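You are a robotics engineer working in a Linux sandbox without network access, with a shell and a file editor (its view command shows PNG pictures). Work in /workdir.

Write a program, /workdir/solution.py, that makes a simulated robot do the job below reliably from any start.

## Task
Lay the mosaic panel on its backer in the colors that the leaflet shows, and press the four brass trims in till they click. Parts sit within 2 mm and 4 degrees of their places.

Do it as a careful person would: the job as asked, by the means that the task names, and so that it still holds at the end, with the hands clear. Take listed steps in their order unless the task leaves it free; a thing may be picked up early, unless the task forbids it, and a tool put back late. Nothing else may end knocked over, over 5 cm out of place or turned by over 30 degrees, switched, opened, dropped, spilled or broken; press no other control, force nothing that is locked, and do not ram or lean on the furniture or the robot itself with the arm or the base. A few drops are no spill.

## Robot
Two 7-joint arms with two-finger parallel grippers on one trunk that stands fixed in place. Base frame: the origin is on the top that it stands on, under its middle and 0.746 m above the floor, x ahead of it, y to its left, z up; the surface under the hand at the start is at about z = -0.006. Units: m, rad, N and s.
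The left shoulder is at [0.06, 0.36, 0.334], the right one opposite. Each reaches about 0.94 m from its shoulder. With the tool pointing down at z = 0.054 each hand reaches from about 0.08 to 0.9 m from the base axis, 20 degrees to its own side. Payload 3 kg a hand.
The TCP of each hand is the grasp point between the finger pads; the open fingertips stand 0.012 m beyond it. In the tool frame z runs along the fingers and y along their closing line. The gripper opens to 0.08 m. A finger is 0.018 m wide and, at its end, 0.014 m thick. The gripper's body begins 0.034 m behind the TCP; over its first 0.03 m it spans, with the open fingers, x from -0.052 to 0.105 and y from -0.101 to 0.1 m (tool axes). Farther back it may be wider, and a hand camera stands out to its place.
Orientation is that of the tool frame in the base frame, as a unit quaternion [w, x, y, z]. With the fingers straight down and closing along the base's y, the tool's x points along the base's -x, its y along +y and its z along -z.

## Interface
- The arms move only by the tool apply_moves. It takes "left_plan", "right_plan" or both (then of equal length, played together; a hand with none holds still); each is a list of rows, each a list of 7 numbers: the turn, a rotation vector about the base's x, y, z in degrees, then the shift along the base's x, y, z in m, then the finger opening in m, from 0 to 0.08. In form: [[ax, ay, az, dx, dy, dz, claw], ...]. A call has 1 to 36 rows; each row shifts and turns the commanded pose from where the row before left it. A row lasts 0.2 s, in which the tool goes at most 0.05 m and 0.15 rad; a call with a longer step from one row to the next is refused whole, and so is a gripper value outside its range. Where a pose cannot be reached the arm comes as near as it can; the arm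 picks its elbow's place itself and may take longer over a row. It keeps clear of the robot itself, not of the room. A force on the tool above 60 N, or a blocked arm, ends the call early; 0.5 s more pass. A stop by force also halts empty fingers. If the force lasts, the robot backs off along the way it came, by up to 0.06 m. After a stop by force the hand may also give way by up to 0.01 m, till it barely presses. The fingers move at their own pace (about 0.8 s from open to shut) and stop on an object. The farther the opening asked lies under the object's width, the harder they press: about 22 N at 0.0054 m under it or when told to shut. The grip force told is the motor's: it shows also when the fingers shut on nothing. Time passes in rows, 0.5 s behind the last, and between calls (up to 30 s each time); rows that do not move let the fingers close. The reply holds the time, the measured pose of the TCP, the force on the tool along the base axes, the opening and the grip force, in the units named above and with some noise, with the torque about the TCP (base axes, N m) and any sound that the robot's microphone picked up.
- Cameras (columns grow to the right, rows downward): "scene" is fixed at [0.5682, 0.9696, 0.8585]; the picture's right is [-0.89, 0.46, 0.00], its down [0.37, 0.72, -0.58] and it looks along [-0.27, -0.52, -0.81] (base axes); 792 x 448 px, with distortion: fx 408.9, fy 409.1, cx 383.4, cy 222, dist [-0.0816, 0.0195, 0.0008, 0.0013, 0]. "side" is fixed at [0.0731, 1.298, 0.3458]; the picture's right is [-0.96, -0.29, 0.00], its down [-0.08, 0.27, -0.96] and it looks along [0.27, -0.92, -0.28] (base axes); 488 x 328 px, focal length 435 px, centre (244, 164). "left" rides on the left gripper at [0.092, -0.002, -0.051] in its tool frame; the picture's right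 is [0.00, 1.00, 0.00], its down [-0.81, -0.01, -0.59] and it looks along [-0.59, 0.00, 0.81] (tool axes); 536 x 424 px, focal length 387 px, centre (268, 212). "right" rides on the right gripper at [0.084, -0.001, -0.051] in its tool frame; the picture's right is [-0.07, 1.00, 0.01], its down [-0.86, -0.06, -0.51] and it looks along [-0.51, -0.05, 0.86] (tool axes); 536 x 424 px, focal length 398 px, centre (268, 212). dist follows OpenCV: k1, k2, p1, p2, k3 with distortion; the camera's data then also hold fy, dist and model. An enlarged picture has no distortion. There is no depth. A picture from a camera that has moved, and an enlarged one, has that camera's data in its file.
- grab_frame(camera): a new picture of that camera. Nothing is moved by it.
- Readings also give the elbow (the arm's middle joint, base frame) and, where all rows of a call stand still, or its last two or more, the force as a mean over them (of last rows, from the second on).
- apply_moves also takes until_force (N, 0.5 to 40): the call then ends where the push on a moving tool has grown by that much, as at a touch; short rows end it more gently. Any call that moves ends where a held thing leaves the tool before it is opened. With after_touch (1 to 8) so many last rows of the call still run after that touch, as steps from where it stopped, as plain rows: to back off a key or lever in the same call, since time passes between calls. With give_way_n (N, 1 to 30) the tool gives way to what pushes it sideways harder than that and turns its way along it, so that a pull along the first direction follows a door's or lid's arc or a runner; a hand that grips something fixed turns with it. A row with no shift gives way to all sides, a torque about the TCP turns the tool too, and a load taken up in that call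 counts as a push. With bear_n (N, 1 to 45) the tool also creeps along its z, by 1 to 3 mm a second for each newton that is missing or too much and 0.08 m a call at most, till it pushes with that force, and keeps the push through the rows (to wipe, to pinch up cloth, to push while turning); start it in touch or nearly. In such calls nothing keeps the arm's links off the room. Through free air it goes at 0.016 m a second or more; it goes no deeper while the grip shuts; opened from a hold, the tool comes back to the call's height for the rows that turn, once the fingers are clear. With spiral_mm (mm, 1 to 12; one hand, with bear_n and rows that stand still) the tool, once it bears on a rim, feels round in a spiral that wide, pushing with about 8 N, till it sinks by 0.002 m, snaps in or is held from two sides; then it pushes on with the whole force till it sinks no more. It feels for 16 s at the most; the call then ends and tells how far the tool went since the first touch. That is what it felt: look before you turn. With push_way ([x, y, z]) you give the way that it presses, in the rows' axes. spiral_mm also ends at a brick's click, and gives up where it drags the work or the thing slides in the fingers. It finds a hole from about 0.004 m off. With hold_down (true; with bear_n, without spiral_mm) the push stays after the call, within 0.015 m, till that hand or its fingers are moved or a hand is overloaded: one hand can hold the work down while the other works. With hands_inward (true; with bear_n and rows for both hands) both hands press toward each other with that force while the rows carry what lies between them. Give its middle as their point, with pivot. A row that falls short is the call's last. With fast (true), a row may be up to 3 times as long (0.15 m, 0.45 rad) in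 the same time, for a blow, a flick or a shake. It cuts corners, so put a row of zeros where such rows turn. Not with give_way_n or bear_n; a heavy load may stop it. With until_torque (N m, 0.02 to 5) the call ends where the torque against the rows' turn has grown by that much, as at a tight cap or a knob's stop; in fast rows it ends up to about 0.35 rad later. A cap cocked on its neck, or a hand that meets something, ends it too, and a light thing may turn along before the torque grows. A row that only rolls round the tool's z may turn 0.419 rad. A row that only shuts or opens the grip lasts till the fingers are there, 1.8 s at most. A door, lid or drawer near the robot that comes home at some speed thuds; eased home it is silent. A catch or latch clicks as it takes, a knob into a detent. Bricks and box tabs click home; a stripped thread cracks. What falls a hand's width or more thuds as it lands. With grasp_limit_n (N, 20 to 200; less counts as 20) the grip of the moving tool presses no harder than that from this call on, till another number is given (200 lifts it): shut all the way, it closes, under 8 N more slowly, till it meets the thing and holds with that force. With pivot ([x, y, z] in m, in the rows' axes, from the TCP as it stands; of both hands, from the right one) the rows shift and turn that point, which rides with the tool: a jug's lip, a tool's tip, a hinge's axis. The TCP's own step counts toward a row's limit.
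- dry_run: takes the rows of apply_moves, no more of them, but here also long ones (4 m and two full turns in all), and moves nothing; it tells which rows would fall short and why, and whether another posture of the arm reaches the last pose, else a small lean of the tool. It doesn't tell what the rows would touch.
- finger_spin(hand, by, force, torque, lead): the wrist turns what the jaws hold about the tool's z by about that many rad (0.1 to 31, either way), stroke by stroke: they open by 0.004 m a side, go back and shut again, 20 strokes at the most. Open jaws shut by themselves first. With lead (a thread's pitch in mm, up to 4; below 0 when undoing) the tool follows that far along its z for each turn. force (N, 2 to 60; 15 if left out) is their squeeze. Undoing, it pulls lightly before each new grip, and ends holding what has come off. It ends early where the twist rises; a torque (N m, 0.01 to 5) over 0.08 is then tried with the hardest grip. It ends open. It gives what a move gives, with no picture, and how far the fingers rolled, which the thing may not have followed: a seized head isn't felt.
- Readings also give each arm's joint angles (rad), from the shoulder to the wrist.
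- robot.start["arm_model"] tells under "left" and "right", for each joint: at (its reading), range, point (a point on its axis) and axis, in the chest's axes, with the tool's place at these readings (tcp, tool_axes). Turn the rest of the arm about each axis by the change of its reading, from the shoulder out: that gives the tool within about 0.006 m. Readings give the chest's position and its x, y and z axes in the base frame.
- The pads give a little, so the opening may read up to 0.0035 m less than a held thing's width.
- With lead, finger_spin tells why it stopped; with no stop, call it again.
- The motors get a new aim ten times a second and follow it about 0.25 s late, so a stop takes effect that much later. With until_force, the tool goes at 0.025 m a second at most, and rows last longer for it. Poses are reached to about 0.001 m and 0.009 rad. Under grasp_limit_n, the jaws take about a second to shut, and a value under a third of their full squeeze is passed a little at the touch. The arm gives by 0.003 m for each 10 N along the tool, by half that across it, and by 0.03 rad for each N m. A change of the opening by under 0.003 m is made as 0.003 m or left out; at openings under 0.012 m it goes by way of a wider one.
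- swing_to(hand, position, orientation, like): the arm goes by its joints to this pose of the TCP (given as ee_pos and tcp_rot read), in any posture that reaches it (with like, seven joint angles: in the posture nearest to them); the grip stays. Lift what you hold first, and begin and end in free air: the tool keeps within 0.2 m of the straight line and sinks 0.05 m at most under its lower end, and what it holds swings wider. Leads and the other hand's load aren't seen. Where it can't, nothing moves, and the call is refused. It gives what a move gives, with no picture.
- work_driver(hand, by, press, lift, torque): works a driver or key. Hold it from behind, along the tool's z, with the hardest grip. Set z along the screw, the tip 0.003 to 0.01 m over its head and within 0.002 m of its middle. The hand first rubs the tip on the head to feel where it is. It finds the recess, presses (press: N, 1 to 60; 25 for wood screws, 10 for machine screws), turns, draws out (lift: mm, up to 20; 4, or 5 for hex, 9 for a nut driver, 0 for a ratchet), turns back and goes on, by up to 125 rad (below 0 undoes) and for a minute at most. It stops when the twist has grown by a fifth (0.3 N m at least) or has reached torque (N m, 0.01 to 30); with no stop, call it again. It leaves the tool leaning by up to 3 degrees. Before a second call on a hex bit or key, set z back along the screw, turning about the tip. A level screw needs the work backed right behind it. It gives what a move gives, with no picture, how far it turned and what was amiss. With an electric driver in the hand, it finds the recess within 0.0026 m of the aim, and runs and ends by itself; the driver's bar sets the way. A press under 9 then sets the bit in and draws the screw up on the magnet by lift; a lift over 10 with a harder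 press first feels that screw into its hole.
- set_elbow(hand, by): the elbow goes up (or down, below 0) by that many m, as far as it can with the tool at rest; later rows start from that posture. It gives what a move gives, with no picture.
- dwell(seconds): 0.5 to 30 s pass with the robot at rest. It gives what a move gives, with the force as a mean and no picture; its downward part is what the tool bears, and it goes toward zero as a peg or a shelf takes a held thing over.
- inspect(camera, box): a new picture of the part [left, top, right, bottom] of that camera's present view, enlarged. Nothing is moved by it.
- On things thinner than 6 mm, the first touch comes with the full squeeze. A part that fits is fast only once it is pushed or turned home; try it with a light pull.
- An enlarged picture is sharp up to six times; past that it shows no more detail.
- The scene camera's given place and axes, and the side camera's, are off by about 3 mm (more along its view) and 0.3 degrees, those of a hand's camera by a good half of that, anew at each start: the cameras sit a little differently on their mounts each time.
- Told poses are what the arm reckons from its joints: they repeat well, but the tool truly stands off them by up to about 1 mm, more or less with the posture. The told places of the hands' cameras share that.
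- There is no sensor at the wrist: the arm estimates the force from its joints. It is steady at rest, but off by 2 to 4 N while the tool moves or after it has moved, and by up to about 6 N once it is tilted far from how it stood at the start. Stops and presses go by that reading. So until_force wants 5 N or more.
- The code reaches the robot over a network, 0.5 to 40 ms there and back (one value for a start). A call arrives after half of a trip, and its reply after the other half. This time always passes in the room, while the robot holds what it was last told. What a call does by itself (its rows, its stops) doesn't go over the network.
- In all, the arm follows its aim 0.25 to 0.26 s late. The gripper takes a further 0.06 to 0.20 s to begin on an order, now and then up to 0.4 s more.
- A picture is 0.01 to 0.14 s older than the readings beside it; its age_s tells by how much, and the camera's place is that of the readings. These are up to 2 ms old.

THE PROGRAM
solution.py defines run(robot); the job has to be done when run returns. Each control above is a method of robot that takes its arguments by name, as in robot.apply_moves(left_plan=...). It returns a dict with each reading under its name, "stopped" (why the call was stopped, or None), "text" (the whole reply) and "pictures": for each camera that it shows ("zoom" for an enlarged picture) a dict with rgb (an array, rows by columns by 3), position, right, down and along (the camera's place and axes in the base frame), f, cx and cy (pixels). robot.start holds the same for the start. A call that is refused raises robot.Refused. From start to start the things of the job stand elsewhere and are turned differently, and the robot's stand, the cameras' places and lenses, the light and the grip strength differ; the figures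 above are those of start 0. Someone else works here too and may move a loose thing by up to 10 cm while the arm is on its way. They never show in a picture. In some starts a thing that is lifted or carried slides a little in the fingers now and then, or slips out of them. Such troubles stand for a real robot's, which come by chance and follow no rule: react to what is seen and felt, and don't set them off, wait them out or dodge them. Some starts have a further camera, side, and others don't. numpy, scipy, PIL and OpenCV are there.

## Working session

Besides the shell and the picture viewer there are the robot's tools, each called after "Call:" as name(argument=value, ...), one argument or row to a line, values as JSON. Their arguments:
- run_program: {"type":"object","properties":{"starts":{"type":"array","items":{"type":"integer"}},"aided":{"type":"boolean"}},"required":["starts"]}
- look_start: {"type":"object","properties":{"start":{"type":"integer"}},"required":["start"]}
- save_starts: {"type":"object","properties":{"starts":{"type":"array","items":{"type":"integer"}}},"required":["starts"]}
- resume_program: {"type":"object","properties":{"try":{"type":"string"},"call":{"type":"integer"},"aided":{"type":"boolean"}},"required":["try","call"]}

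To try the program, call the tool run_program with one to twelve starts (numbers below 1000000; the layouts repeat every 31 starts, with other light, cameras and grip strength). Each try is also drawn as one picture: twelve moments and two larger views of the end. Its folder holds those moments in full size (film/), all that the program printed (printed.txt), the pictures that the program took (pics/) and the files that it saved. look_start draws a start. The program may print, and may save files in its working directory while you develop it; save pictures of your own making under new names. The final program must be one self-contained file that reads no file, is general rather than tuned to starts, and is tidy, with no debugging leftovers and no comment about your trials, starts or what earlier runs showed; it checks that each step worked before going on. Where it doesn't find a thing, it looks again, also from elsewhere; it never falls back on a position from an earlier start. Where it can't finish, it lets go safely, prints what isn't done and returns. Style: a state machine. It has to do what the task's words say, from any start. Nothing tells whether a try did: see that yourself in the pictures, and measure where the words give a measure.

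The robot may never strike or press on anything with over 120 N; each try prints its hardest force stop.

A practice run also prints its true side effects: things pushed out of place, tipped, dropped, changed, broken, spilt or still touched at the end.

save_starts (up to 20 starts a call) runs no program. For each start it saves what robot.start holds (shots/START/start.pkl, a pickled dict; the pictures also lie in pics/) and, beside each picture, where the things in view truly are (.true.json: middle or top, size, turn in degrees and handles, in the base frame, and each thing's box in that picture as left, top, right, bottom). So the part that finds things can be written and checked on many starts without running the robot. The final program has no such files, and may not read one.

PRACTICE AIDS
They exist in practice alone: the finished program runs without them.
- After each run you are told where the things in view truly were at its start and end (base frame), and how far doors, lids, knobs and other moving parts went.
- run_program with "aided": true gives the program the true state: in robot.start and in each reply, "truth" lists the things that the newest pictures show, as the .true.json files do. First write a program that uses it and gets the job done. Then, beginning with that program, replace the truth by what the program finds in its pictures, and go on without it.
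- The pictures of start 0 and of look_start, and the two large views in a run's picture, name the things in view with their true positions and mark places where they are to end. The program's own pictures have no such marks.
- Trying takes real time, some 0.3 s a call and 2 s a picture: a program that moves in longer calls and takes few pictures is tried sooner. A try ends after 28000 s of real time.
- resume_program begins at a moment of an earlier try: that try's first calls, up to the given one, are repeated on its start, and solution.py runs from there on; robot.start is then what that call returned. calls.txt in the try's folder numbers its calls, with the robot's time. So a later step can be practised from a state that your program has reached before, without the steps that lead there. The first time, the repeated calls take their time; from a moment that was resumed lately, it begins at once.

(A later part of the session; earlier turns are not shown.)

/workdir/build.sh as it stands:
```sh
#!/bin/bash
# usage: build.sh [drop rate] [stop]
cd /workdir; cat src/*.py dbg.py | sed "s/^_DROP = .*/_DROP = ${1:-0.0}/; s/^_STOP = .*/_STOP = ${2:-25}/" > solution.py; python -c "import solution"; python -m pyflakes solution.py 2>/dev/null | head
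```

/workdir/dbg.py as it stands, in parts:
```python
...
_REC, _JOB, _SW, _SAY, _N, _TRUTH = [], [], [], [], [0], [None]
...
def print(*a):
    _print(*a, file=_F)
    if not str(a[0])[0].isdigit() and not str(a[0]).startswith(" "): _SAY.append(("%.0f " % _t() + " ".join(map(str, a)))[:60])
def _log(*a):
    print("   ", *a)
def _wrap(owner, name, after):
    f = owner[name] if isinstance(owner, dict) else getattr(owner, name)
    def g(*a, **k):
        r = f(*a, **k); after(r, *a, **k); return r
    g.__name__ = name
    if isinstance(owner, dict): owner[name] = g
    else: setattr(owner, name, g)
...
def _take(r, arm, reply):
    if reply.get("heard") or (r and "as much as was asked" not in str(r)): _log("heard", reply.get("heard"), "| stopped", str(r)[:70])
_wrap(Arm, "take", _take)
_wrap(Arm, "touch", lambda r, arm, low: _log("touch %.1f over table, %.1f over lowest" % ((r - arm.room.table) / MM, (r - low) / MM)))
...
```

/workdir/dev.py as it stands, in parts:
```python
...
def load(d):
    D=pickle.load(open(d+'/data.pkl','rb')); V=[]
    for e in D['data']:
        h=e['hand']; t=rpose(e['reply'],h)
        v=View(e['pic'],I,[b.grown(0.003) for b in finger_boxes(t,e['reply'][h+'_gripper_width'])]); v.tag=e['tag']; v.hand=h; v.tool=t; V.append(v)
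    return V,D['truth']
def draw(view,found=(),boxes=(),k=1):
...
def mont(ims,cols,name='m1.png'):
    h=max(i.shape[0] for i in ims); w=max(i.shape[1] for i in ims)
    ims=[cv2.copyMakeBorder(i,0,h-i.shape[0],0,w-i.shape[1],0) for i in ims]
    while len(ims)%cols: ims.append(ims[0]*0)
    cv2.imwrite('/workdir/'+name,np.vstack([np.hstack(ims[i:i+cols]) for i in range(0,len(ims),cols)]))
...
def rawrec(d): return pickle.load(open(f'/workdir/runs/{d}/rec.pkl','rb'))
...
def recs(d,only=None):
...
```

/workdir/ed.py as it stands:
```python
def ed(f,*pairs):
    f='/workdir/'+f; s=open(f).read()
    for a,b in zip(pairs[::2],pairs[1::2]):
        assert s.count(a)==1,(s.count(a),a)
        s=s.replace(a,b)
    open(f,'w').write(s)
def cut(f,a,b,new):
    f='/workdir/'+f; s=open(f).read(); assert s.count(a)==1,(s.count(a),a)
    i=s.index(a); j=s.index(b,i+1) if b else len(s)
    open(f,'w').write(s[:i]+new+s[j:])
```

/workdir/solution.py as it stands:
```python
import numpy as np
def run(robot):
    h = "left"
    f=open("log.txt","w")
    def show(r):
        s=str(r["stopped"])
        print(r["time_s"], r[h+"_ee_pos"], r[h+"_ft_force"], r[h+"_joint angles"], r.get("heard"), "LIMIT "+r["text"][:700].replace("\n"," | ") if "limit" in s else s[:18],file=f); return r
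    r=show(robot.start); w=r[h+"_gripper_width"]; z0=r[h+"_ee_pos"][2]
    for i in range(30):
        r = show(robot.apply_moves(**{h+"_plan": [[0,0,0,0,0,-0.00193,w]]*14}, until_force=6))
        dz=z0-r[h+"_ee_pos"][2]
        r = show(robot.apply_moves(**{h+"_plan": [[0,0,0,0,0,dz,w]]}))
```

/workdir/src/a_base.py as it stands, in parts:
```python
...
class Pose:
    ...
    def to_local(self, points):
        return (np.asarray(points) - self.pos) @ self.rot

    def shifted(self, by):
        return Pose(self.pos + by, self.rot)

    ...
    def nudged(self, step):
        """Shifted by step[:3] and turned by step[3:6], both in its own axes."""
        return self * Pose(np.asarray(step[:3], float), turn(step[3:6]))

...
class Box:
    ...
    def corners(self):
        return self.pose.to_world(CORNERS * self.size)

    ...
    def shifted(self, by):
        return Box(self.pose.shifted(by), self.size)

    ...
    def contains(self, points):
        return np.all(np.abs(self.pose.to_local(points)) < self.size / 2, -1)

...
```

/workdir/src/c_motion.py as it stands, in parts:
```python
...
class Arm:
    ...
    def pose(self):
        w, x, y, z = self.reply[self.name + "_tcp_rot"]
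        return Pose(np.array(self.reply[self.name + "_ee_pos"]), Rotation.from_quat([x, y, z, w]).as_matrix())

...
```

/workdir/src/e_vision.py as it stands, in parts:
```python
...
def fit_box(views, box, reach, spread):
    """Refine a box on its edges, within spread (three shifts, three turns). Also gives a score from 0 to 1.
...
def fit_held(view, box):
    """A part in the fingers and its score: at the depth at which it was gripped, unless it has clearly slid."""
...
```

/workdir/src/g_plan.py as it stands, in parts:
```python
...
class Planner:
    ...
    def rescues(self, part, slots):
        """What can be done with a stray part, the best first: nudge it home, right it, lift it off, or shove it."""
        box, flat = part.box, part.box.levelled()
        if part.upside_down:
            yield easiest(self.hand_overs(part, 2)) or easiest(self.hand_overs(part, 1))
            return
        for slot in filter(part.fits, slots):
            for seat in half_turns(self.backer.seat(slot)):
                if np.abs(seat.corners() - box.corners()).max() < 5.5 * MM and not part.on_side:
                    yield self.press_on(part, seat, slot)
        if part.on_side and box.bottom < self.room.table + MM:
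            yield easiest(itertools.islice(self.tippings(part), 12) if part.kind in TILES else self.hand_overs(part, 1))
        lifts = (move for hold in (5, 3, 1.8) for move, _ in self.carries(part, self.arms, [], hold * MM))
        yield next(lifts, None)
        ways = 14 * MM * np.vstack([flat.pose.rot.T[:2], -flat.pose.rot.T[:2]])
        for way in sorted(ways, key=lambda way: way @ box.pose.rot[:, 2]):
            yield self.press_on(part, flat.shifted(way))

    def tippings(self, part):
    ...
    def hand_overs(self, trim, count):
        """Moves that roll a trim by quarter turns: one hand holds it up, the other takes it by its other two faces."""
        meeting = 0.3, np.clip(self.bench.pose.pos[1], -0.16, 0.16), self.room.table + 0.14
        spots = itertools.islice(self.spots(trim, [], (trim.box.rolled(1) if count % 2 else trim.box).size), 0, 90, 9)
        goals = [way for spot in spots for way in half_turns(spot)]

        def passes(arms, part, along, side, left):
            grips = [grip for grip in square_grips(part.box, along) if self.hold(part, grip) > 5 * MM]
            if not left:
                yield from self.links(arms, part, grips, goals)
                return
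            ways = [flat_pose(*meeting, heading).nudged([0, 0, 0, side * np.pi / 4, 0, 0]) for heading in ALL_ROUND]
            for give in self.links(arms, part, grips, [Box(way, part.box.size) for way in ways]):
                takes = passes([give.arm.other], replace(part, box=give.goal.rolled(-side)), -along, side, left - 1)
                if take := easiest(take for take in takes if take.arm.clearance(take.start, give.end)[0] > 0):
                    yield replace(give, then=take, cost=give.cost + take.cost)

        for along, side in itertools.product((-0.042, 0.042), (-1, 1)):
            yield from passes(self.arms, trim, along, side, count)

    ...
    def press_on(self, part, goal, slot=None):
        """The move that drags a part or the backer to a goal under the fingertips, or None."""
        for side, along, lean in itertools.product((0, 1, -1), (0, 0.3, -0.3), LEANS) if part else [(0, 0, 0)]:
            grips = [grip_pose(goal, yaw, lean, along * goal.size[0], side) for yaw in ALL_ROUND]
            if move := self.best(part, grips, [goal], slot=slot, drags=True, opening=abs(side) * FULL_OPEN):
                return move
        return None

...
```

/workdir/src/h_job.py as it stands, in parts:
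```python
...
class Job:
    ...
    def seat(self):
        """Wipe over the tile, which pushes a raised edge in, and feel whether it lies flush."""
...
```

```bash
cd /workdir && python - <<'E'
from ed import *
ed('src/g_plan.py','self.room.table + 0.14','self.room.table + 0.18',
'''        ways = 14 * MM * np.vstack([flat.pose.rot.T[:2], -flat.pose.rot.T[:2]])
        for way in sorted(ways, key=lambda way: way @ box.pose.rot[:, 2]):
            yield self.press_on(part, flat.shifted(way))
''','''        in_a_pocket = self.backer.box.contains(box.corners() + 2 * MM * UP).sum() == 4
        ways = [] if in_a_pocket else 14 * MM * np.vstack([flat.pose.rot.T[:2], -flat.pose.rot.T[:2]])
        for way in sorted(ways, key=lambda way: way @ box.pose.rot[:, 2]):
            yield self.press_on(part, flat.shifted(way))
''')
ed('dbg.py','''_wrap(Arm, "take", _take)''','''_tk = Arm.take
def _take2(arm, reply):
    _take(reply["stopped"], arm, reply); return _tk(arm, reply)
Arm.take = _take2
_wrap(Arm, "press", lambda r, arm, f: _log("press", f, "%.1f" % ((arm.tip - _JOB[0].backer.seat(_JOB[0].move.slot).top) / MM), arm.reply[arm.name + "_ft_force"]))''')
E
./build.sh; for s in 4 10 12; do grep -n -B4 -A8 "does not go down" runs/034_start$s/log.txt | cut -c1-130; done; grep -n -B8 -A10 "stands proud" runs/034_start5/log.txt | cut -c1-130;  grep -n -B4 -A8 "not where it was" runs/034_start0/log.txt | cut -c1-130
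```

```text
130- 520.8 place
131-    #43 box 0.90 d [-8.6 -0.2 -0.3] [ 0.  -3.9 -0.3]
132-    #43 backer 0.84 d [ 0.1  0.3 -0.1] 0.00 deg
133-    touch 28.0 over table, 15.2 over lowest
134:place: the long tile does not go down into its place
135- 528.3 let_go
136-    REFUSED right [ 0.15  -0.148  0.064] [ 1.73  0.24 -0.78  2.77 -2.42 -0.26 -1.27] it found no way there; nothing moved
137-    heard None | stopped stopped (right hand): the held thing left the tool; the commanded pose
138- 542.9 regain
139-    #44 backer 0.94 d [-0.6 -0.1 -0. ] 0.02 deg
140-    #47 stray black 94 0.94 (array([ 0.149, -0.15 ,  0.004]), 'yaw 88 tilt 0 h 10')
141-      true [ 0.149 -0.15   0.004] -92.0 0
142- 572.9 CHOOSE left pick black long tile of step 4 long tile [ 0.149 -0.15 ] [ 0.221 -0.009] lean 0 cost 0.6 cpu 0.1
231- 913.9 place
232-    #71 box 0.72 d [ 2.6 -1.1  1.6] [ 0.  -0.7 -0.1]
233-    #71 backer 0.88 d [-0.6  0.2  0.1] 0.15 deg
234-    touch 23.9 over table, 12.6 over lowest
235:place: the short tile does not go down into its place
236- 922.0 let_go
237-    touch 8.4 over table, 9.9 over lowest
238- 933.6 regain
239-    #72 backer 0.88 d [0.6 0.3 0. ] -0.04 deg
240-    #75 stray green 47 0.96 (array([0.29 , 0.045, 0.006]), 'yaw 176 tilt 0 h 10')
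241-      true [0.29  0.045 0.004] -4.0 0
242- 959.2 CHOOSE left pick green short tile of step 6 short tile [0.29  0.045] [-0.016 -0.157] lean 0 cost 1.2 cpu 0.1
243- 959.2 pick
417-1756.6 place
418-    #209 box 0.73 d [ 0.  -0.   0.1] [ 0.   0.2 -0. ]
419-    #209 backer 0.88 d [-0.9 -0.2 -0.1] -0.25 deg
420-    touch 41.4 over table, 22.2 over lowest
421:place: the short trim does not go down into its place
422-1763.4 let_go
423-    touch 11.5 over table, 7.4 over lowest
424-1773.4 regain
425-    #210 backer 0.80 d [ 0.4 -0.1 -0. ] 0.30 deg
426-    #213 stray brass 134 0.97 (array([0.369, 0.586, 0.008]), 'yaw 177 tilt 3 h 16')
427-1787.1 survey
428-    parts 3 of 4, cpu 10.1
429-    #229 stray brass 134 0.31 (array([0.378, 0.522, 0.024]), 'yaw -2 tilt 36 h 12')
--
445-2063.0 place
446-    #258 box 0.73 d [-0.1  0.1  0. ] [-0.  -0.2  0. ]
447-    #258 backer 0.87 d [-0.6  0.1 -0. ] -0.17 deg
448-    touch 41.4 over table, 22.3 over lowest
449:place: the short trim does not go down into its place
450-2068.4 let_go
451-    touch 11.6 over table, 7.4 over lowest
452-2082.6 regain
453-    #259 backer 0.83 d [ 0.4  0.  -0. ] 0.15 deg
454-    #262 stray brass 134 0.95 (array([0.37 , 0.587, 0.008]), 'yaw 177 tilt 7 h 16')
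455-2098.7 survey
456-    parts 3 of 4, cpu 11.9
457-    #278 stray brass 134 0.37 (array([0.278, 0.46 , 0.024]), 'yaw 86 tilt 11 h 12')
--
474-2357.7 place
475-    #307 box 0.73 d [-0.4  0.   0.1] [-0.  -0.2 -0. ]
476-    #307 backer 0.81 d [-0.4 -0.  -0.1] -0.26 deg
477-    touch 41.3 over table, 22.2 over lowest
478:place: the short trim does not go down into its place
479-2366.6 let_go
480-    touch 11.4 over table, 8.2 over lowest
481-2380.0 regain
482-    #308 backer 0.85 d [ 0.6 -0.1 -0. ] 0.24 deg
483-    #311 stray brass 134 0.97 (array([0.37 , 0.587, 0.008]), 'yaw 177 tilt 4 h 16')
484-2395.8 survey
485-    parts 3 of 4, cpu 12.1
486-    #327 stray brass 134 0.56 (array([0.377, 0.521, 0.026]), 'yaw 178 tilt 19 h 12')
--
503-2669.4 place
504-    #356 box 0.72 d [ 0.7 -0.2 -0.1] [ 0.   0.2 -0.1]
505-    #356 backer 0.89 d [-0.7  0.2 -0.2] -0.19 deg
506-    touch 44.1 over table, 24.9 over lowest
507:place: the short trim does not go down into its place
508-2674.2 let_go
509-    touch 14.1 over table, 10.0 over lowest
510-2687.8 finish
511-Not done: brass short trim of step 7, brass short trim of step 7, brass long trim of step 8, brass long trim of step 8
62-    width -1.1
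63- 297.8 place
64-    REFUSED left [0.414 0.247 0.077] [ 0.06  0.11  0.22  2.81 -0.11  0.23 -0.95] it found no way there; nothing moved
65-    REFUSED left [0.42  0.319 0.069] [ 0.19  0.18 -0.29  2.78 -1.27 -0.02 -0.33] it found no way there; nothing moved
66-    #33 box 0.90 d [ 5.2 -0.   0.5] [-0.   2.9  0. ]
67-    #33 backer 0.92 d [-1.1 -0.9 -0.3] -0.32 deg
68-    touch 21.3 over table, 9.5 over lowest
69- 313.8 seat
70:seat: the green medium tile of step 3 stands proud
71- 314.8 let_go
72- 318.3 regain
73-    #34 backer 0.88 d [0.6 1.2 0. ] 0.08 deg
74-    #37 stray green 69 0.77 (array([0.396, 0.103, 0.019]), 'yaw 83 tilt 4 h 9')
75-      true [0.397 0.102 0.018] 83.0 3
76- 344.8 CHOOSE right fish None medium tile [0.396 0.103] [-0.066  0.148] lean 0 cost 0.5 cpu 0.5
77- 344.8 fish
78- 357.7 put
79-    touch 7.0 over table, 9.6 over lowest
80-    #40 stray green 69 0.95 (array([0.331, 0.251, 0.006]), 'yaw 83 tilt 2 h 9')
275-    heard snap | stopped stopped in row 5 (left hand): the force on the tool changed by as much
276-    touch 26.4 over table, 4.0 over lowest
277- 954.7 CHOOSE left pick brass long trim of step 8 long trim [0.19  0.675] [ 0.12 -0.27] lean 0 cost 3.4 cpu 0.1
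278- 954.7 pick
279:pick: the brass long trim is not where it was
280- 960.5 let_go
281- 964.5 regain
282-    #80 backer 0.90 d [-1.1  0.  -0. ] -0.07 deg
283-    #83 stray brass 240 0.97 (array([0.189, 0.674, 0.007]), 'yaw 76 tilt 0 h 15')
284- 981.7 CHOOSE left pick brass long trim of step 8 long trim [0.189 0.674] [ 0.12  -0.269] lean 0 cost 3.3 cpu 0.1
285- 981.7 pick
286-    #84 box 0.97 d [ 0.   0.1 -0. ] [-0.   0.   0.8]
287-    touch -0.1 over table, 5.9 over lowest
```

```bash
cd /workdir && cat > t57.py <<'E'
from dev import *
import re
for d in sorted(glob.glob('runs/03[04]_start*')):
    d=d[5:]
    try: R=rawrec(d)
    except Exception: continue
    log=open(f'runs/{d}/log.txt').read().split('\n')
    for n,e in enumerate(R):
        if e['state']!='place' or not e['truth']: continue
        i=next((i for i,l in enumerate(log) if l.startswith(f'    #{n} box')),None)
        if i is None: continue
        dd=np.array(re.findall(r'-?\d+\.\d*',log[i]),float)
        if abs(dd[1])<2 and abs(dd[5])<1.5: continue
        v=recs(R,[n])[0]; held,sc=fit_held(v,Box(v.tool*v.load.pose,v.load.size))
        t=min(e['truth'],key=lambda t:np.linalg.norm(t['centre']-held.pose.pos))
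        print(d,n,dd,'| err',(held.pose.to_local(t['centre'])/MM).round(1),t['tilt'],'|',log[i+2].strip()[:12],log[i+2].strip()[-17:-12],log[i+3][:40],log[i+4][:40])
E
python t57.py; sed -n '/^def fit_held/,/^def /p;/^def locate_backer/,/^def /p' src/e_vision.py
```

```text
030_start2 88 [ 0.95  5.7  -0.   -2.   -0.    0.4  -0.1 ] | err [ -5.6  32.8 -22.7] 0 | touch 28.3 o , 7.7 1158.3 latch     touch 30.8 over table, 7.0 over lowe
030_start2 98 [ 0.73  7.8  -0.1   1.3   0.   -4.6  -0.1 ] | err [-21.2  21.9 -23.8] 0 | place: the f othin 1309.0 let_go     REFUSED left [0.28  0.271 0.064] [ 1
030_start6 43 [ 0.93  2.3  -0.4   1.2  -0.   -2.   -0.1 ] | err [-0.9  1.1 -2.4] 0 | touch 21.9 o , 9.1  462.7 seat     touch 21.1 over table, 4.6 over lowe
030_start7 63 [ 0.94 -2.3  -0.1   0.1  -0.   -0.1  -0.  ] | err [1.2 0.4 0.1] 0 | touch 19.1 o , 3.8  449.1 seat     touch 22.3 over table, 2.9 over lowe
034_start0 65 [ 0.71  2.7  -0.1  -0.    0.   -0.    0.  ] | err [-0.9  0.2  0.5] 0 | touch 19.9 o , 8.3  760.7 seat     touch 19.8 over table, 3.4 over lowe
034_start10 71 [ 0.72  2.6  -1.1   1.6   0.   -0.7  -0.1 ] | err [-2.6  1.5 -3.7] 0 | touch 23.9 o  12.6 place: the short tile does not go down i  922.0 let_go
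034_start10 77 [ 0.73  2.2  -0.9   1.5   0.   -0.8  -0.1 ] | err [-1.8  2.  -2.4] 0 | touch 22.3 o  11.3  995.9 seat     touch 22.0 over table, 4.5 over lowe
034_start10 80 [ 0.93  1.4  -0.4   1.6  -0.   -1.5  -0.1 ] | err [-1.8 -0.3 -1.9] 0 | touch 21.3 o  10.3 1051.9 seat     touch 21.2 over table, 3.7 over lowe
034_start4 43 [ 0.9 -8.6 -0.2 -0.3  0.  -3.9 -0.3] | err [ 7.6  0.2 -1.8] 0 | touch 28.0 o  15.2 place: the long tile does not go down in  528.3 let_go
034_start5 33 [ 0.9  5.2 -0.   0.5 -0.   2.9  0. ] | err [-6.1  0.1 -0.8] 0 | touch 21.3 o , 9.5  313.8 seat seat: the green medium tile of step 3 st
034_start5 61 [ 0.92 -2.1   0.1  -0.   -0.    0.1  -0.  ] | err [-1.4  0.2 -0.9] 0 | touch 21.3 o , 9.0  684.2 seat     touch 21.5 over table, 4.7 over lowe
def locate_backer(view, backer, slots, blockers):
    """The best fit of the backer in a close view. Its ribs show as sheaves of lines, so several starts are tried."""
    def fit(shift):
        return fit_backer(view, backer.changed([*shift, 0, 0, 0]), slots, blockers, 1.6 * MM, (2 * MM, MM, 0.01, FIXED))

    for steps in (range(-1, 2), range(-3, 4)):
        best = max(map(fit, itertools.product(np.multiply(steps, 2.2 * MM), repeat=2)), key=lambda result: result[1])
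        if best[1] > 0.84:
            break
    return best


def fit_box(views, box, reach, spread):
def fit_held(view, box):
    """A part in the fingers and its score: at the depth at which it was gripped, unless it has clearly slid."""
    firm = fit_box([view], box, 6 * MM, (5 * MM, 0.4 * MM, 0.25 * MM, 0.003, 0.01, 0.005))
    guesses = [Box(box.pose.nudged([x * MM, 0, 0, 0, 0, 0]), box.size) for x in (0, -8, 8)]
    slid = max((fit_box([view], guess, 6 * MM, (5 * MM, MM, 3 * MM, 0.003, 0.1, 0.01)) for guess in guesses),
               key=lambda fit: fit[1])
    return slid if slid[1] > firm[1] + 0.12 else firm


def rectangles(view, middle, radius, sizes, step, contrast, least):
```

```bash
cd /workdir && sed -n '1,290p' src/e_vision.py
```

```text
# --------------------------------------------------------------------------
# Vision
# --------------------------------------------------------------------------

FIXED = 1e-5                      # as a spread: the fit leaves this value as it is

# Lightness and two hues. The hues count more, as a glossy black tile can be just as light as the mat.
TONES = np.array([[0.6, 0.6, 0.6], [3.2, -3.2, 0.0], [0.8, 0.8, -1.6]]) / 110

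# The plates under the arms. They may cover some of a part that lies close by.
ARM_PLATES = [Box(flat_pose(0.06, side * 0.36, -0.018, 0), np.array([0.2, 0.2, 0.04])) for side in (-1, 1)]


def pick_pixels(image, pixels):
    """Bilinear look-up of an array of pixel positions."""
    at = (pixels - 0.5).astype(np.float32).reshape(-1, pixels.shape[-2], 2)
    found = cv2.remap(image, at, None, cv2.INTER_LINEAR, borderMode=cv2.BORDER_REPLICATE)
    return found.reshape(*pixels.shape[:-1], *image.shape[2:])


def camera_pose(picture):
    axes = np.stack([picture["right"], picture["down"], picture["along"]], 1)
    return Pose(np.array(picture["position"], float), Rotation.from_matrix(axes).as_matrix())


class View:
    """A picture of a hand camera, with the camera's pose and the boxes that block its sight."""

    def __init__(self, picture, mount, blockers):
        self.rgb = picture["rgb"].astype(np.float32)
        self.tones = cv2.GaussianBlur(cv2.transform(self.rgb, TONES), (0, 0), 0.6)
        self.told = camera_pose(picture)
        self.pose = self.told * mount
        self.focal, self.centre = picture["f"], np.array([picture["cx"], picture["cy"]])
        self.shape = np.array(self.rgb.shape[1::-1])
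        self.blockers = [*blockers, *ARM_PLATES]

    def project(self, points):
        local = self.pose.to_local(points)
        return self.centre + self.focal * local[..., :2] / np.maximum(local[..., 2:], 1e-3)

    def sees(self, points, blockers=()):
        pixels = self.project(points)
        seen = np.all((pixels > 3) & (pixels < self.shape - 3), -1)
        for box in (*self.blockers, *blockers):
            seen &= ~box.hides(self.pose.pos, points)
        return seen

    def colours(self, points):
        return pick_pixels(self.rgb, self.project(points))

    def usual_colour(self, points, blockers=()):
        """The median colour of those of the points that are in sight, or None."""
        seen = self.sees(points, blockers)
        return np.median(self.colours(points)[seen], 0) + 1 if seen.sum() > 8 else None

    def greenness(self, points):
        """A picture that is 1 where it is as green as at the points, and 0 where it is grey or redder."""
        mat = self.usual_colour(points)
        rgb = np.log(cv2.GaussianBlur(self.rgb, (0, 0), 0.6) / (128 if mat is None else mat) + 0.1)
        return np.clip(1 + (rgb[..., 1] - rgb[..., 0]) / 0.2, 0, 1)


def pieces(start, end, length, trim, beside=((0, 0, 0),)):
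    """A line, less trim at both ends, cut into pieces.

    Each is a row of its middle, its half vector and the offsets of four edges that run along it.
    """
    span = np.linalg.norm(end - start)
    way = (end - start) / span
    count = max(1, int(round((span - 2 * trim) / length)))
    half = (span - 2 * trim) / count / 2
    rows = np.tile(np.vstack([start, way * half, np.resize(beside, (4, 3))]), (count, 1, 1))
    rows[:, 0] += way * (trim + half * (2 * np.arange(count)[:, None] + 1))
    return rows


@dataclass
class Sightings:
    """Where pieces of a model's lines were found in a view."""
    view: View
    points: np.ndarray       # in the model's frame
    ways: np.ndarray         # along the line, in the model's frame
    normals: np.ndarray      # across the line, in the picture
    pixels: np.ndarray
    weights: np.ndarray
    reach: np.ndarray        # how far it was looked for, in pixels

    def misses(self, points):
        return np.sum((self.view.project(points) - self.pixels) * self.normals, 1)

    def trust(self, misses):
        scatter = np.maximum(0.5, self.reach / 4)
        return self.weights / scatter ** 2 / (1 + (0.6 * misses / scatter) ** 2) ** 2


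def sight(view, pose, lines, reach, blockers, scale=1.0, greenness=None):
    """Look across each piece of a model for its pattern of edges, whichever of their sides is the lighter.

    With greenness, only an edge counts that is greener on the right of its line.
    """
    ends = pose.to_world((lines[:, :1] + np.linspace(-1, 1, 7)[:, None] * lines[:, 1:2]) * scale)
    beside = pose.to_world((lines[:, :1] + lines[:, 2:]) * scale)
    seen = view.sees(np.concatenate([ends[:, ::6], beside], 1), blockers).all(1)
    if not seen.any():
        return None
    lines, ends = lines[seen], ends[seen]
    along = view.project(ends)
    normals = (along[:, -1] - along[:, 0])[:, ::-1] * [1, -1]
    normals /= np.linalg.norm(normals, axis=1, keepdims=True) + 1e-9
    shifts = np.sum((view.project(beside[seen]) - along[:, 3:4]) * normals[:, None], 2)
    reach = np.clip(reach * view.focal / view.pose.to_local(ends[:, 3])[:, 2], 1.5, 30)

    span = np.ceil(reach.max() + np.abs(shifts).max()) + 4
    across = np.arange(-span - 0.75, span + 0.8, 0.5)[:, None] * normals[:, None, None]
    profile = pick_pixels(view.tones if greenness is None else greenness, along[:, :, None] + across).mean(1)
    steps = profile[:, :-3] - profile[:, 3:]
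    contrast = np.linalg.norm(steps, axis=2) if greenness is None else np.maximum(steps, 0)
    offsets = np.arange(-np.ceil(reach.max()) - 1, np.ceil(reach.max()) + 1.1, 0.5)
    row = np.arange(len(lines))
    where = np.broadcast_arrays(row[:, None, None], 2 * (shifts[..., None] + offsets + span))
    response = ndimage.map_coordinates(contrast / (contrast + 0.3), where, order=1).mean(1)

    inner = response[:, 1:-1]
    peaks = (inner >= response[:, :-2]) & (inner > response[:, 2:]) & (np.abs(offsets[1:-1]) <= reach[:, None])
    best = np.argmax(peaks * inner * np.exp(-0.3 * (offsets[1:-1] / reach[:, None]) ** 2), 1) + 1
    before, peak, after = response[row, best - 1], response[row, best], response[row, best + 1]
    found = offsets[best] + 0.25 * np.clip((after - before) / (2 * peak - before - after + 1e-9), -1, 1)
    weights = peaks.any(1) * peak ** 2 / (peak ** 2 + 0.13 ** 2)
    return Sightings(view, lines[:, 0], lines[:, 1], normals, along[:, 3] + found[:, None] * normals, weights, reach)


def fit_lines(look, misses, spread, reach):
    """Robust least squares for values that are expected within spread of zero.

    look(values, width) sights a model, in ever narrower bands; misses(values, sightings) compares it with them.
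    Returns the values and, of the pieces last sighted, their middles, their ways and how well they agree (0 to 1).
    """
    values, stiffness, found = np.zeros(len(spread)), np.asarray(spread, float) ** -2, []
    for width in np.geomspace(reach, MM, 2 + int(np.ceil(1.5 * np.log2(reach / MM)))):
        found = [sightings for sightings in look(values, width) if sightings]
        if not found:
            return values, np.zeros((1, 3)), np.zeros((1, 3)), np.zeros(1)
        for _ in range(3):
            each = misses(values, found)
            now, weights = np.concatenate(each), np.concatenate([s.trust(m) for s, m in zip(found, each)])
            slope = np.stack([np.concatenate(misses(values + 1e-5 * unit, found)) - now
                              for unit in np.eye(len(values))], 1) / 1e-5
            gram = slope.T @ (weights[:, None] * slope) + np.diag(stiffness)
            values = values - np.linalg.solve(gram, slope.T @ (weights * now) + stiffness * values)
    results = [(s.points, s.ways, s.weights * np.exp(-(m / np.maximum(1.2, 0.6 * s.reach)) ** 4))
               for s, m in zip(found, misses(values, found))]
    return values, *map(np.concatenate, zip(*results))


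def fit_score(agreement, groups):
    """From 0 to 1: half of it tells how well all pieces agree, half how well the worst group of them does."""
    return float(agreement.mean() + min(agreement[group].mean() if group.any() else 0.5 for group in groups)) / 2


def backer_outline(eye, top_only):
    """Pieces of the backer's outline as an eye (given in the backer's frame) sees it, less the red mark."""
    edges = []
    for axis, side in itertools.product((0, 1), (-1, 1)):
        out = side * np.eye(3)[axis]
        way, half = np.cross(UP, out) * PLATE / 2, PLATE[axis] / 2
        profile = ((half - BEVEL, 0), (half, BEVEL), (half, PLATE[2] - BEVEL), (half - BEVEL, PLATE[2]),
                   (FIELD[axis] / 2 + CHANNEL + RIB_CREST / 2, PLATE[2] + RIB_HIGH))
        far, high = max(profile[2 * top_only:], key=lambda corner: (corner[0] - eye @ out) / (eye[2] - corner[1]))
        edges.append(pieces(far * out + high * UP - way, far * out + high * UP + way, 5 * MM, 8 * MM))
    edges = np.concatenate(edges)
    return edges[(np.abs(edges[:, 0, 0]) > MARK / 2 + 5 * MM) | (edges[:, 0, 1] > 0)]


def rib_edges(slots, eye):
    """Pieces of the ribs that an eye (given in the backer's frame) sees from one side."""
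    edges = []
    for start, end in np.pad(rib_lines(slots), ((0, 0), (0, 0), (0, 1)), constant_values=PLATE[2] + RIB_HIGH):
        out = np.cross(end - start, UP) / np.linalg.norm(end - start)
        slant = (eye - start) @ out / (eye - start)[2]
        if abs(slant) > 0.2:
            out *= np.sign(slant) / 2
            foot = out * RIB_THICK - RIB_HIGH * UP
            edges.append(pieces(start, end, 7 * MM, 2.5 * MM,
                                (foot, foot + RIB_WALL * UP, out * RIB_CREST, -out * RIB_CREST)))
    return np.concatenate(edges)


def box_edges(box, eye):
    """Pieces of the upper edges of a level box, with the lower ones that an eye can see."""
    edges, size = [], box.size - 0.6 * BEVEL
    for axis, side in itertools.product((0, 1), (-1, 1)):
        out, way = side * box.pose.rot[:, axis], box.pose.rot[:, 1 - axis] * size[1 - axis] / 2
        rim = box.pose.pos + (out * size[axis] + UP * size[2]) / 2
        shows_side = (eye - rim) @ out > 0.15 * (eye - rim)[2]
        edges.append(pieces(rim - way, rim + way, max(4 * MM, size[1 - axis] / 9), 1.8 * MM,
                            (0 * UP, -size * UP * shows_side)))
    return np.concatenate(edges)


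def sight_backer(view, backer, slots, width, blockers):
    """In a wide band, look for the backer's outline against the mat; in a narrow one, for its rim, ribs and parts."""
    eye = backer.pose.to_local(view.pose.pos) / backer.scale
    laid = [slot for slot in slots if slot.filled]
    hiding = [*blockers, *(backer.seat(slot).grown((MM / 2, MM / 2, -MM / 2)) for slot in laid)]
    if width > 1.7 * MM:
        lines, greenness = [backer_outline(eye, False)], view.greenness(backer.ring(12 * MM))
    else:
        lines, greenness = [backer_outline(eye, True)] + [rib_edges(slots, eye)] * bool(slots), None
        lines += [box_edges(slot.box, slot.box.pose.pos + UP) for slot in laid]
    return sight(view, backer.pose, np.concatenate(lines), width, hiding, backer.scale, greenness)


def fit_backer(view, backer, slots, blockers, reach, spread):
    """Refine the backer on its edges, within spread (shift, height, yaw, scale). Also gives a score from 0 to 1."""
    shift, height, yaw, scale = spread

    def look(values, width):
        return [sight_backer(view, backer.changed(values), slots, width, blockers)]

    def misses(values, found):
        return [s.misses(backer.changed(values).to_world(s.points)) for s in found]

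    values, _, ways, agreement = fit_lines(look, misses, [shift, shift, height, yaw, scale], reach)
    return backer.changed(values), fit_score(agreement, ways.T[:2] != 0)


def locate_backer(view, backer, slots, blockers):
    """The best fit of the backer in a close view. Its ribs show as sheaves of lines, so several starts are tried."""
    def fit(shift):
        return fit_backer(view, backer.changed([*shift, 0, 0, 0]), slots, blockers, 1.6 * MM, (2 * MM, MM, 0.01, FIXED))

    for steps in (range(-1, 2), range(-3, 4)):
        best = max(map(fit, itertools.product(np.multiply(steps, 2.2 * MM), repeat=2)), key=lambda result: result[1])
        if best[1] > 0.84:
            break
    return best


def fit_box(views, box, reach, spread):
    """Refine a box on its edges, within spread (three shifts, three turns). Also gives a score from 0 to 1.

    Several views may differ a little on where it lies.
    """
    own, slack = Box(flat_pose(0, 0, 0, 0), box.size), [0.2 * MM] * 2 * len(views) if len(views) > 1 else []

    def pose(values, view):
        x, y = values[6:].reshape(-1, 2)[views.index(view)] if slack else (0, 0)
        return box.pose.nudged(values).shifted([x, y, 0])

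    def look(values, width):
        poses = [(view, pose(values, view)) for view in views]
        return [sight(view, at, box_edges(own, at.to_local(view.pose.pos)), width, []) for view, at in poses]

    def misses(values, found):
        return [s.misses(pose(values, s.view).to_world(s.points)) for s in found]

    values, points, _, agreement = fit_lines(look, misses, [*spread, *slack], reach)
    sides = (points / (box.size - BEVEL)).T[:2]
    return Box(box.pose.nudged(values), box.size), fit_score(agreement, np.vstack([sides, -sides]) > 0.5)


def fit_held(view, box):
    """A part in the fingers and its score: at the depth at which it was gripped, unless it has clearly slid."""
    firm = fit_box([view], box, 6 * MM, (5 * MM, 0.4 * MM, 0.25 * MM, 0.003, 0.01, 0.005))
    guesses = [Box(box.pose.nudged([x * MM, 0, 0, 0, 0, 0]), box.size) for x in (0, -8, 8)]
    slid = max((fit_box([view], guess, 6 * MM, (5 * MM, MM, 3 * MM, 0.003, 0.1, 0.01)) for guess in guesses),
               key=lambda fit: fit[1])
    return slid if slid[1] > firm[1] + 0.12 else firm


def rectangles(view, middle, radius, sizes, step, contrast, least):
    """Rectangles of the given sizes whose outlines show in the level plane through middle.

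    Returns (score, key of the size, pose), the best first.
    """
    points = grid(Pose(middle, np.eye(3)), radius, radius, step)
    blur = 0.4 * step * view.focal / np.linalg.norm(view.pose.pos - middle)
    plan = pick_pixels(cv2.GaussianBlur(view.tones, (0, 0), blur), view.project(points))
    seen = view.sees(points).astype(np.float32)
    covered = np.float32(sum(plate.grown((2 * step, 2 * step, 0)).contains(points) for plate in ARM_PLATES))
    size, centre = len(plan), len(plan) // 2
    best = {key: np.zeros((2, size, size), np.float32) for key in sizes}
    for degrees in np.arange(0, 180, 2.5):
        warp = cv2.getRotationMatrix2D((centre, centre), degrees, 1)
        image = cv2.warpAffine(plan, warp, (size, size))
        valid = cv2.erode(cv2.warpAffine(seen, warp, (size, size)), np.ones((5, 5))) > 0.99
        steps = [cv2.blur(cv2.Sobel(image, -1, dx, 1 - dx, ksize=1), (5 - 4 * dx, 1 + 4 * dx)) for dx in (1, 0)]
        steps = [np.sqrt(cv2.transform(s * s, np.ones((1, 3)))) for s in steps]
        ends, sides = (np.clip(a - 0.5 * b, 0, None) ** 2 * valid for a, b in (steps, steps[::-1]))
```

```bash
cd /workdir && cat > t58.py <<'E'
from dev import *
out=[]
for d in sorted(glob.glob('runs/0[23]*_start*')):
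    d=d[5:]
    if int(d[:3])<22: continue
    try: R=rawrec(d)
    except Exception: continue
    for n,e in enumerate(R):
        if e['state']=='place' and e.get('truth'): out.append((d,n,e))
    del R
print(len(out),Counter(d for d,_,_ in out)); pickle.dump(out,open('places.pkl','wb'))
E
python t58.py; ls -la places.pkl
```

```text
329 Counter({'034_start11': 22, '034_start12': 21, '030_start2': 20, '034_start0': 20, '034_start10': 20, '034_start4': 20, '034_start5': 20, '030_start6': 19, '030_start8': 19, '030_start9': 19, '027_start1': 18, '027_start5': 18, '030_start7': 18, '028_start3': 14, '027_start3': 11, '028_start1': 10, '028_start2': 8, '028_start4': 8, '028_start5': 7, '027_start0': 6, '027_start4': 4, '034_start3': 3, '030_start1': 2, '030_start3': 1, '034_start1': 1})
-rw-r--r-- 1 agent agent 103704343 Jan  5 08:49 places.pkl
```

```bash
cd /workdir && cat > t59.py <<'E'
from dev import *
P=pickle.load(open('places.pkl','rb'))
rows=[]; ims=[]
for d,n,e in P:
    v=recs([e],[0])[0]; box=Box(v.tool*v.load.pose,v.load.size)
    t=min(e['truth'],key=lambda t:np.linalg.norm(t['centre']-box.pose.pos))
    tr=box.pose.to_local(t['centre'])/MM
    if np.linalg.norm(tr)>15: tr=tr*np.nan
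    firm = fit_box([v], box, 6 * MM, (5 * MM, 0.4 * MM, 0.25 * MM, 0.003, 0.01, 0.005))
    guesses = [Box(box.pose.nudged([x * MM, 0, 0, 0, 0, 0]), box.size) for x in (0, -8, 8)]
    slid = max((fit_box([v], guess, 6 * MM, (5 * MM, MM, 3 * MM, 0.003, 0.1, 0.01)) for guess in guesses),key=lambda fit: fit[1])
    s=np.sign(box.pose.rot[:,0]@v.tool.rot[:,0])
    f=lambda b:(box.pose.to_local(b.pose.pos)/MM*[s,s,1]).round(1)
    rows.append((d,n,box.size[0],*(tr*[s,s,1]),t['tilt'],*f(firm[0]),firm[1],*f(slid[0]),slid[1]))
    if slid[1]>firm[1]+0.12 or abs(f(firm[0])[0]-tr[0]*s)>1.6 or abs(tr[0])>2.5 or t['tilt']%180:
        print(d,n,v.hand[0],v.slot.colour,int(box.size[0]/MM),'true',(tr*[s,s,1]).round(1),t['tilt'],'firm',f(firm[0])[0],'%.2f'%firm[1],'slid',f(slid[0]),'%.2f'%slid[1])
        if slid[1]>firm[1]+0.12: ims.append(draw(v,boxes=[slid[0]]))
pickle.dump(rows,open('o59.pkl','wb'))
mont(ims[-6:],3)
E
python t59.py
```

```text
027_start0 35 l green 67 true [-0.1  0.6 -0.5] 0 firm -0.0 0.73 slid [0.3 0.1 0.7] 0.95
027_start0 43 r white 44 true [ 2.6 -0.1 -0.8] 0 firm -0.3 0.60 slid [ 8.9  0.9 -0.6] 0.73
027_start3 108 r brown 50 true [ 5.2 -0.5 -0.1] 0 firm 1.0 0.36 slid [2.5 0.7 0.3] 0.92
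027_start5 32 r white 45 true [ 2.1 -0.1 -0.5] 0 firm 0.4 0.93 slid [ 0.9 -0.1  0.6] 0.94
027_start5 48 l white 68 true [-0.8 -0.2 -0.6] 0 firm -0.1 0.73 slid [0.2 0.1 0.4] 0.95
027_start5 58 r brown 45 true [ 2.7 -0.3 -0.9] 0 firm 1.7 0.93 slid [1.9 0.1 0.2] 0.93
028_start2 63 l white 72 true [ 0.8 -0.3 -2.7] 0 firm 2.7 0.39 slid [ 0.7 -0.1 -2.2] 0.96
028_start4 147 l white 70 true [-1.3 -0.  -2.4] 0 firm 1.0 0.73 slid [-0.5 -0.1 -1.8] 0.95
030_start1 93 r white 129 true [nan nan nan] 90 firm -1.1 0.73 slid [-1.1 -0.1  0.4] 0.73
030_start2 88 l brass 130 true [nan nan nan] 0 firm 1.8 0.73 slid [ 5.7 -0.  -2. ] 0.95
030_start2 98 l brass 257 true [nan nan nan] 0 firm -0.0 0.45 slid [ 7.8 -0.1  1.3] 0.73
030_start6 43 l brown 44 true [ 1.5  0.6 -1.2] 0 firm 1.1 0.68 slid [ 2.3 -0.4  1.2] 0.93
030_start7 80 l white 77 true [-0.6  0.3  0.3] 0 firm -0.7 0.80 slid [0.2 0.2 1. ] 0.96
030_start7 92 l brown 51 true [-0.6  0.6  0.5] 0 firm -0.9 0.83 slid [0.1 0.2 0.8] 0.95
030_start7 113 l white 104 true [-0.8  0.5  0.4] 0 firm -1.1 0.64 slid [-0.  -0.2  1.4] 0.96
030_start9 40 l white 47 true [-1.1  0.6 -0. ] 0 firm 0.5 0.96 slid [ 0.4 -0.  -0.2] 0.96
030_start9 45 l green 71 true [-1.1  0.  -0.6] 0 firm 0.6 0.94 slid [ 4.3 -1.1  3.4] 0.92
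030_start9 78 r white 96 true [-0.1  0.1  0.1] 1 firm 0.2 0.73 slid [ 0.3 -0.1  0.1] 0.73
034_start10 69 l white 95 true [ 0.5  0.3 -3.3] 0 firm 0.6 0.38 slid [-0.5 -0.4 -1.8] 0.73
034_start10 71 l green 46 true [ 0.1  0.3 -2.2] 0 firm 0.8 0.52 slid [ 2.6 -1.1  1.6] 0.72
034_start10 77 l green 46 true [ 0.4  1.1 -0.9] 0 firm 0.4 0.41 slid [ 2.2 -0.9  1.5] 0.73
034_start10 80 r brown 71 true [-0.3 -0.6 -0.4] 0 firm -0.2 0.74 slid [ 1.4 -0.4  1.6] 0.93
034_start11 27 r black 48 true [ 0.9 -0.1 -0.6] 0 firm -0.9 0.94 slid [-1.4  0.1 -0.6] 0.94
034_start11 41 r black 98 true [ 0.9 -0.3 -3.2] 0 firm 1.1 0.54 slid [-0.4  0.3 -2.5] 0.93
034_start11 58 l green 48 true [ 0.6  0.1 -0.7] 0 firm -1.2 0.72 slid [-0.7  0.3  0.3] 0.72
034_start11 166 r brass 131 true [nan nan nan] 0 firm -0.0 0.73 slid [-0.1 -0.1 -0.2] 0.96
034_start4 43 r black 94 true [ 0.9  0.1 -1.6] 0 firm 0.7 0.57 slid [ 8.6  0.2 -0.3] 0.90
034_start5 25 l brown 68 true [ 0.4  0.2 -0.1] 0 firm 0.3 0.72 slid [ 0.1  0.1 -0.4] 0.94
034_start5 33 l green 68 true [-0.9  0.1  0.1] 0 firm -0.2 0.73 slid [ 5.2 -0.   0.5] 0.90
034_start5 61 r brown 45 true [ 3.5 -0.3 -0.9] 0 firm 2.1 0.92 slid [ 1.8 -0.1 -0.2] 0.92
```

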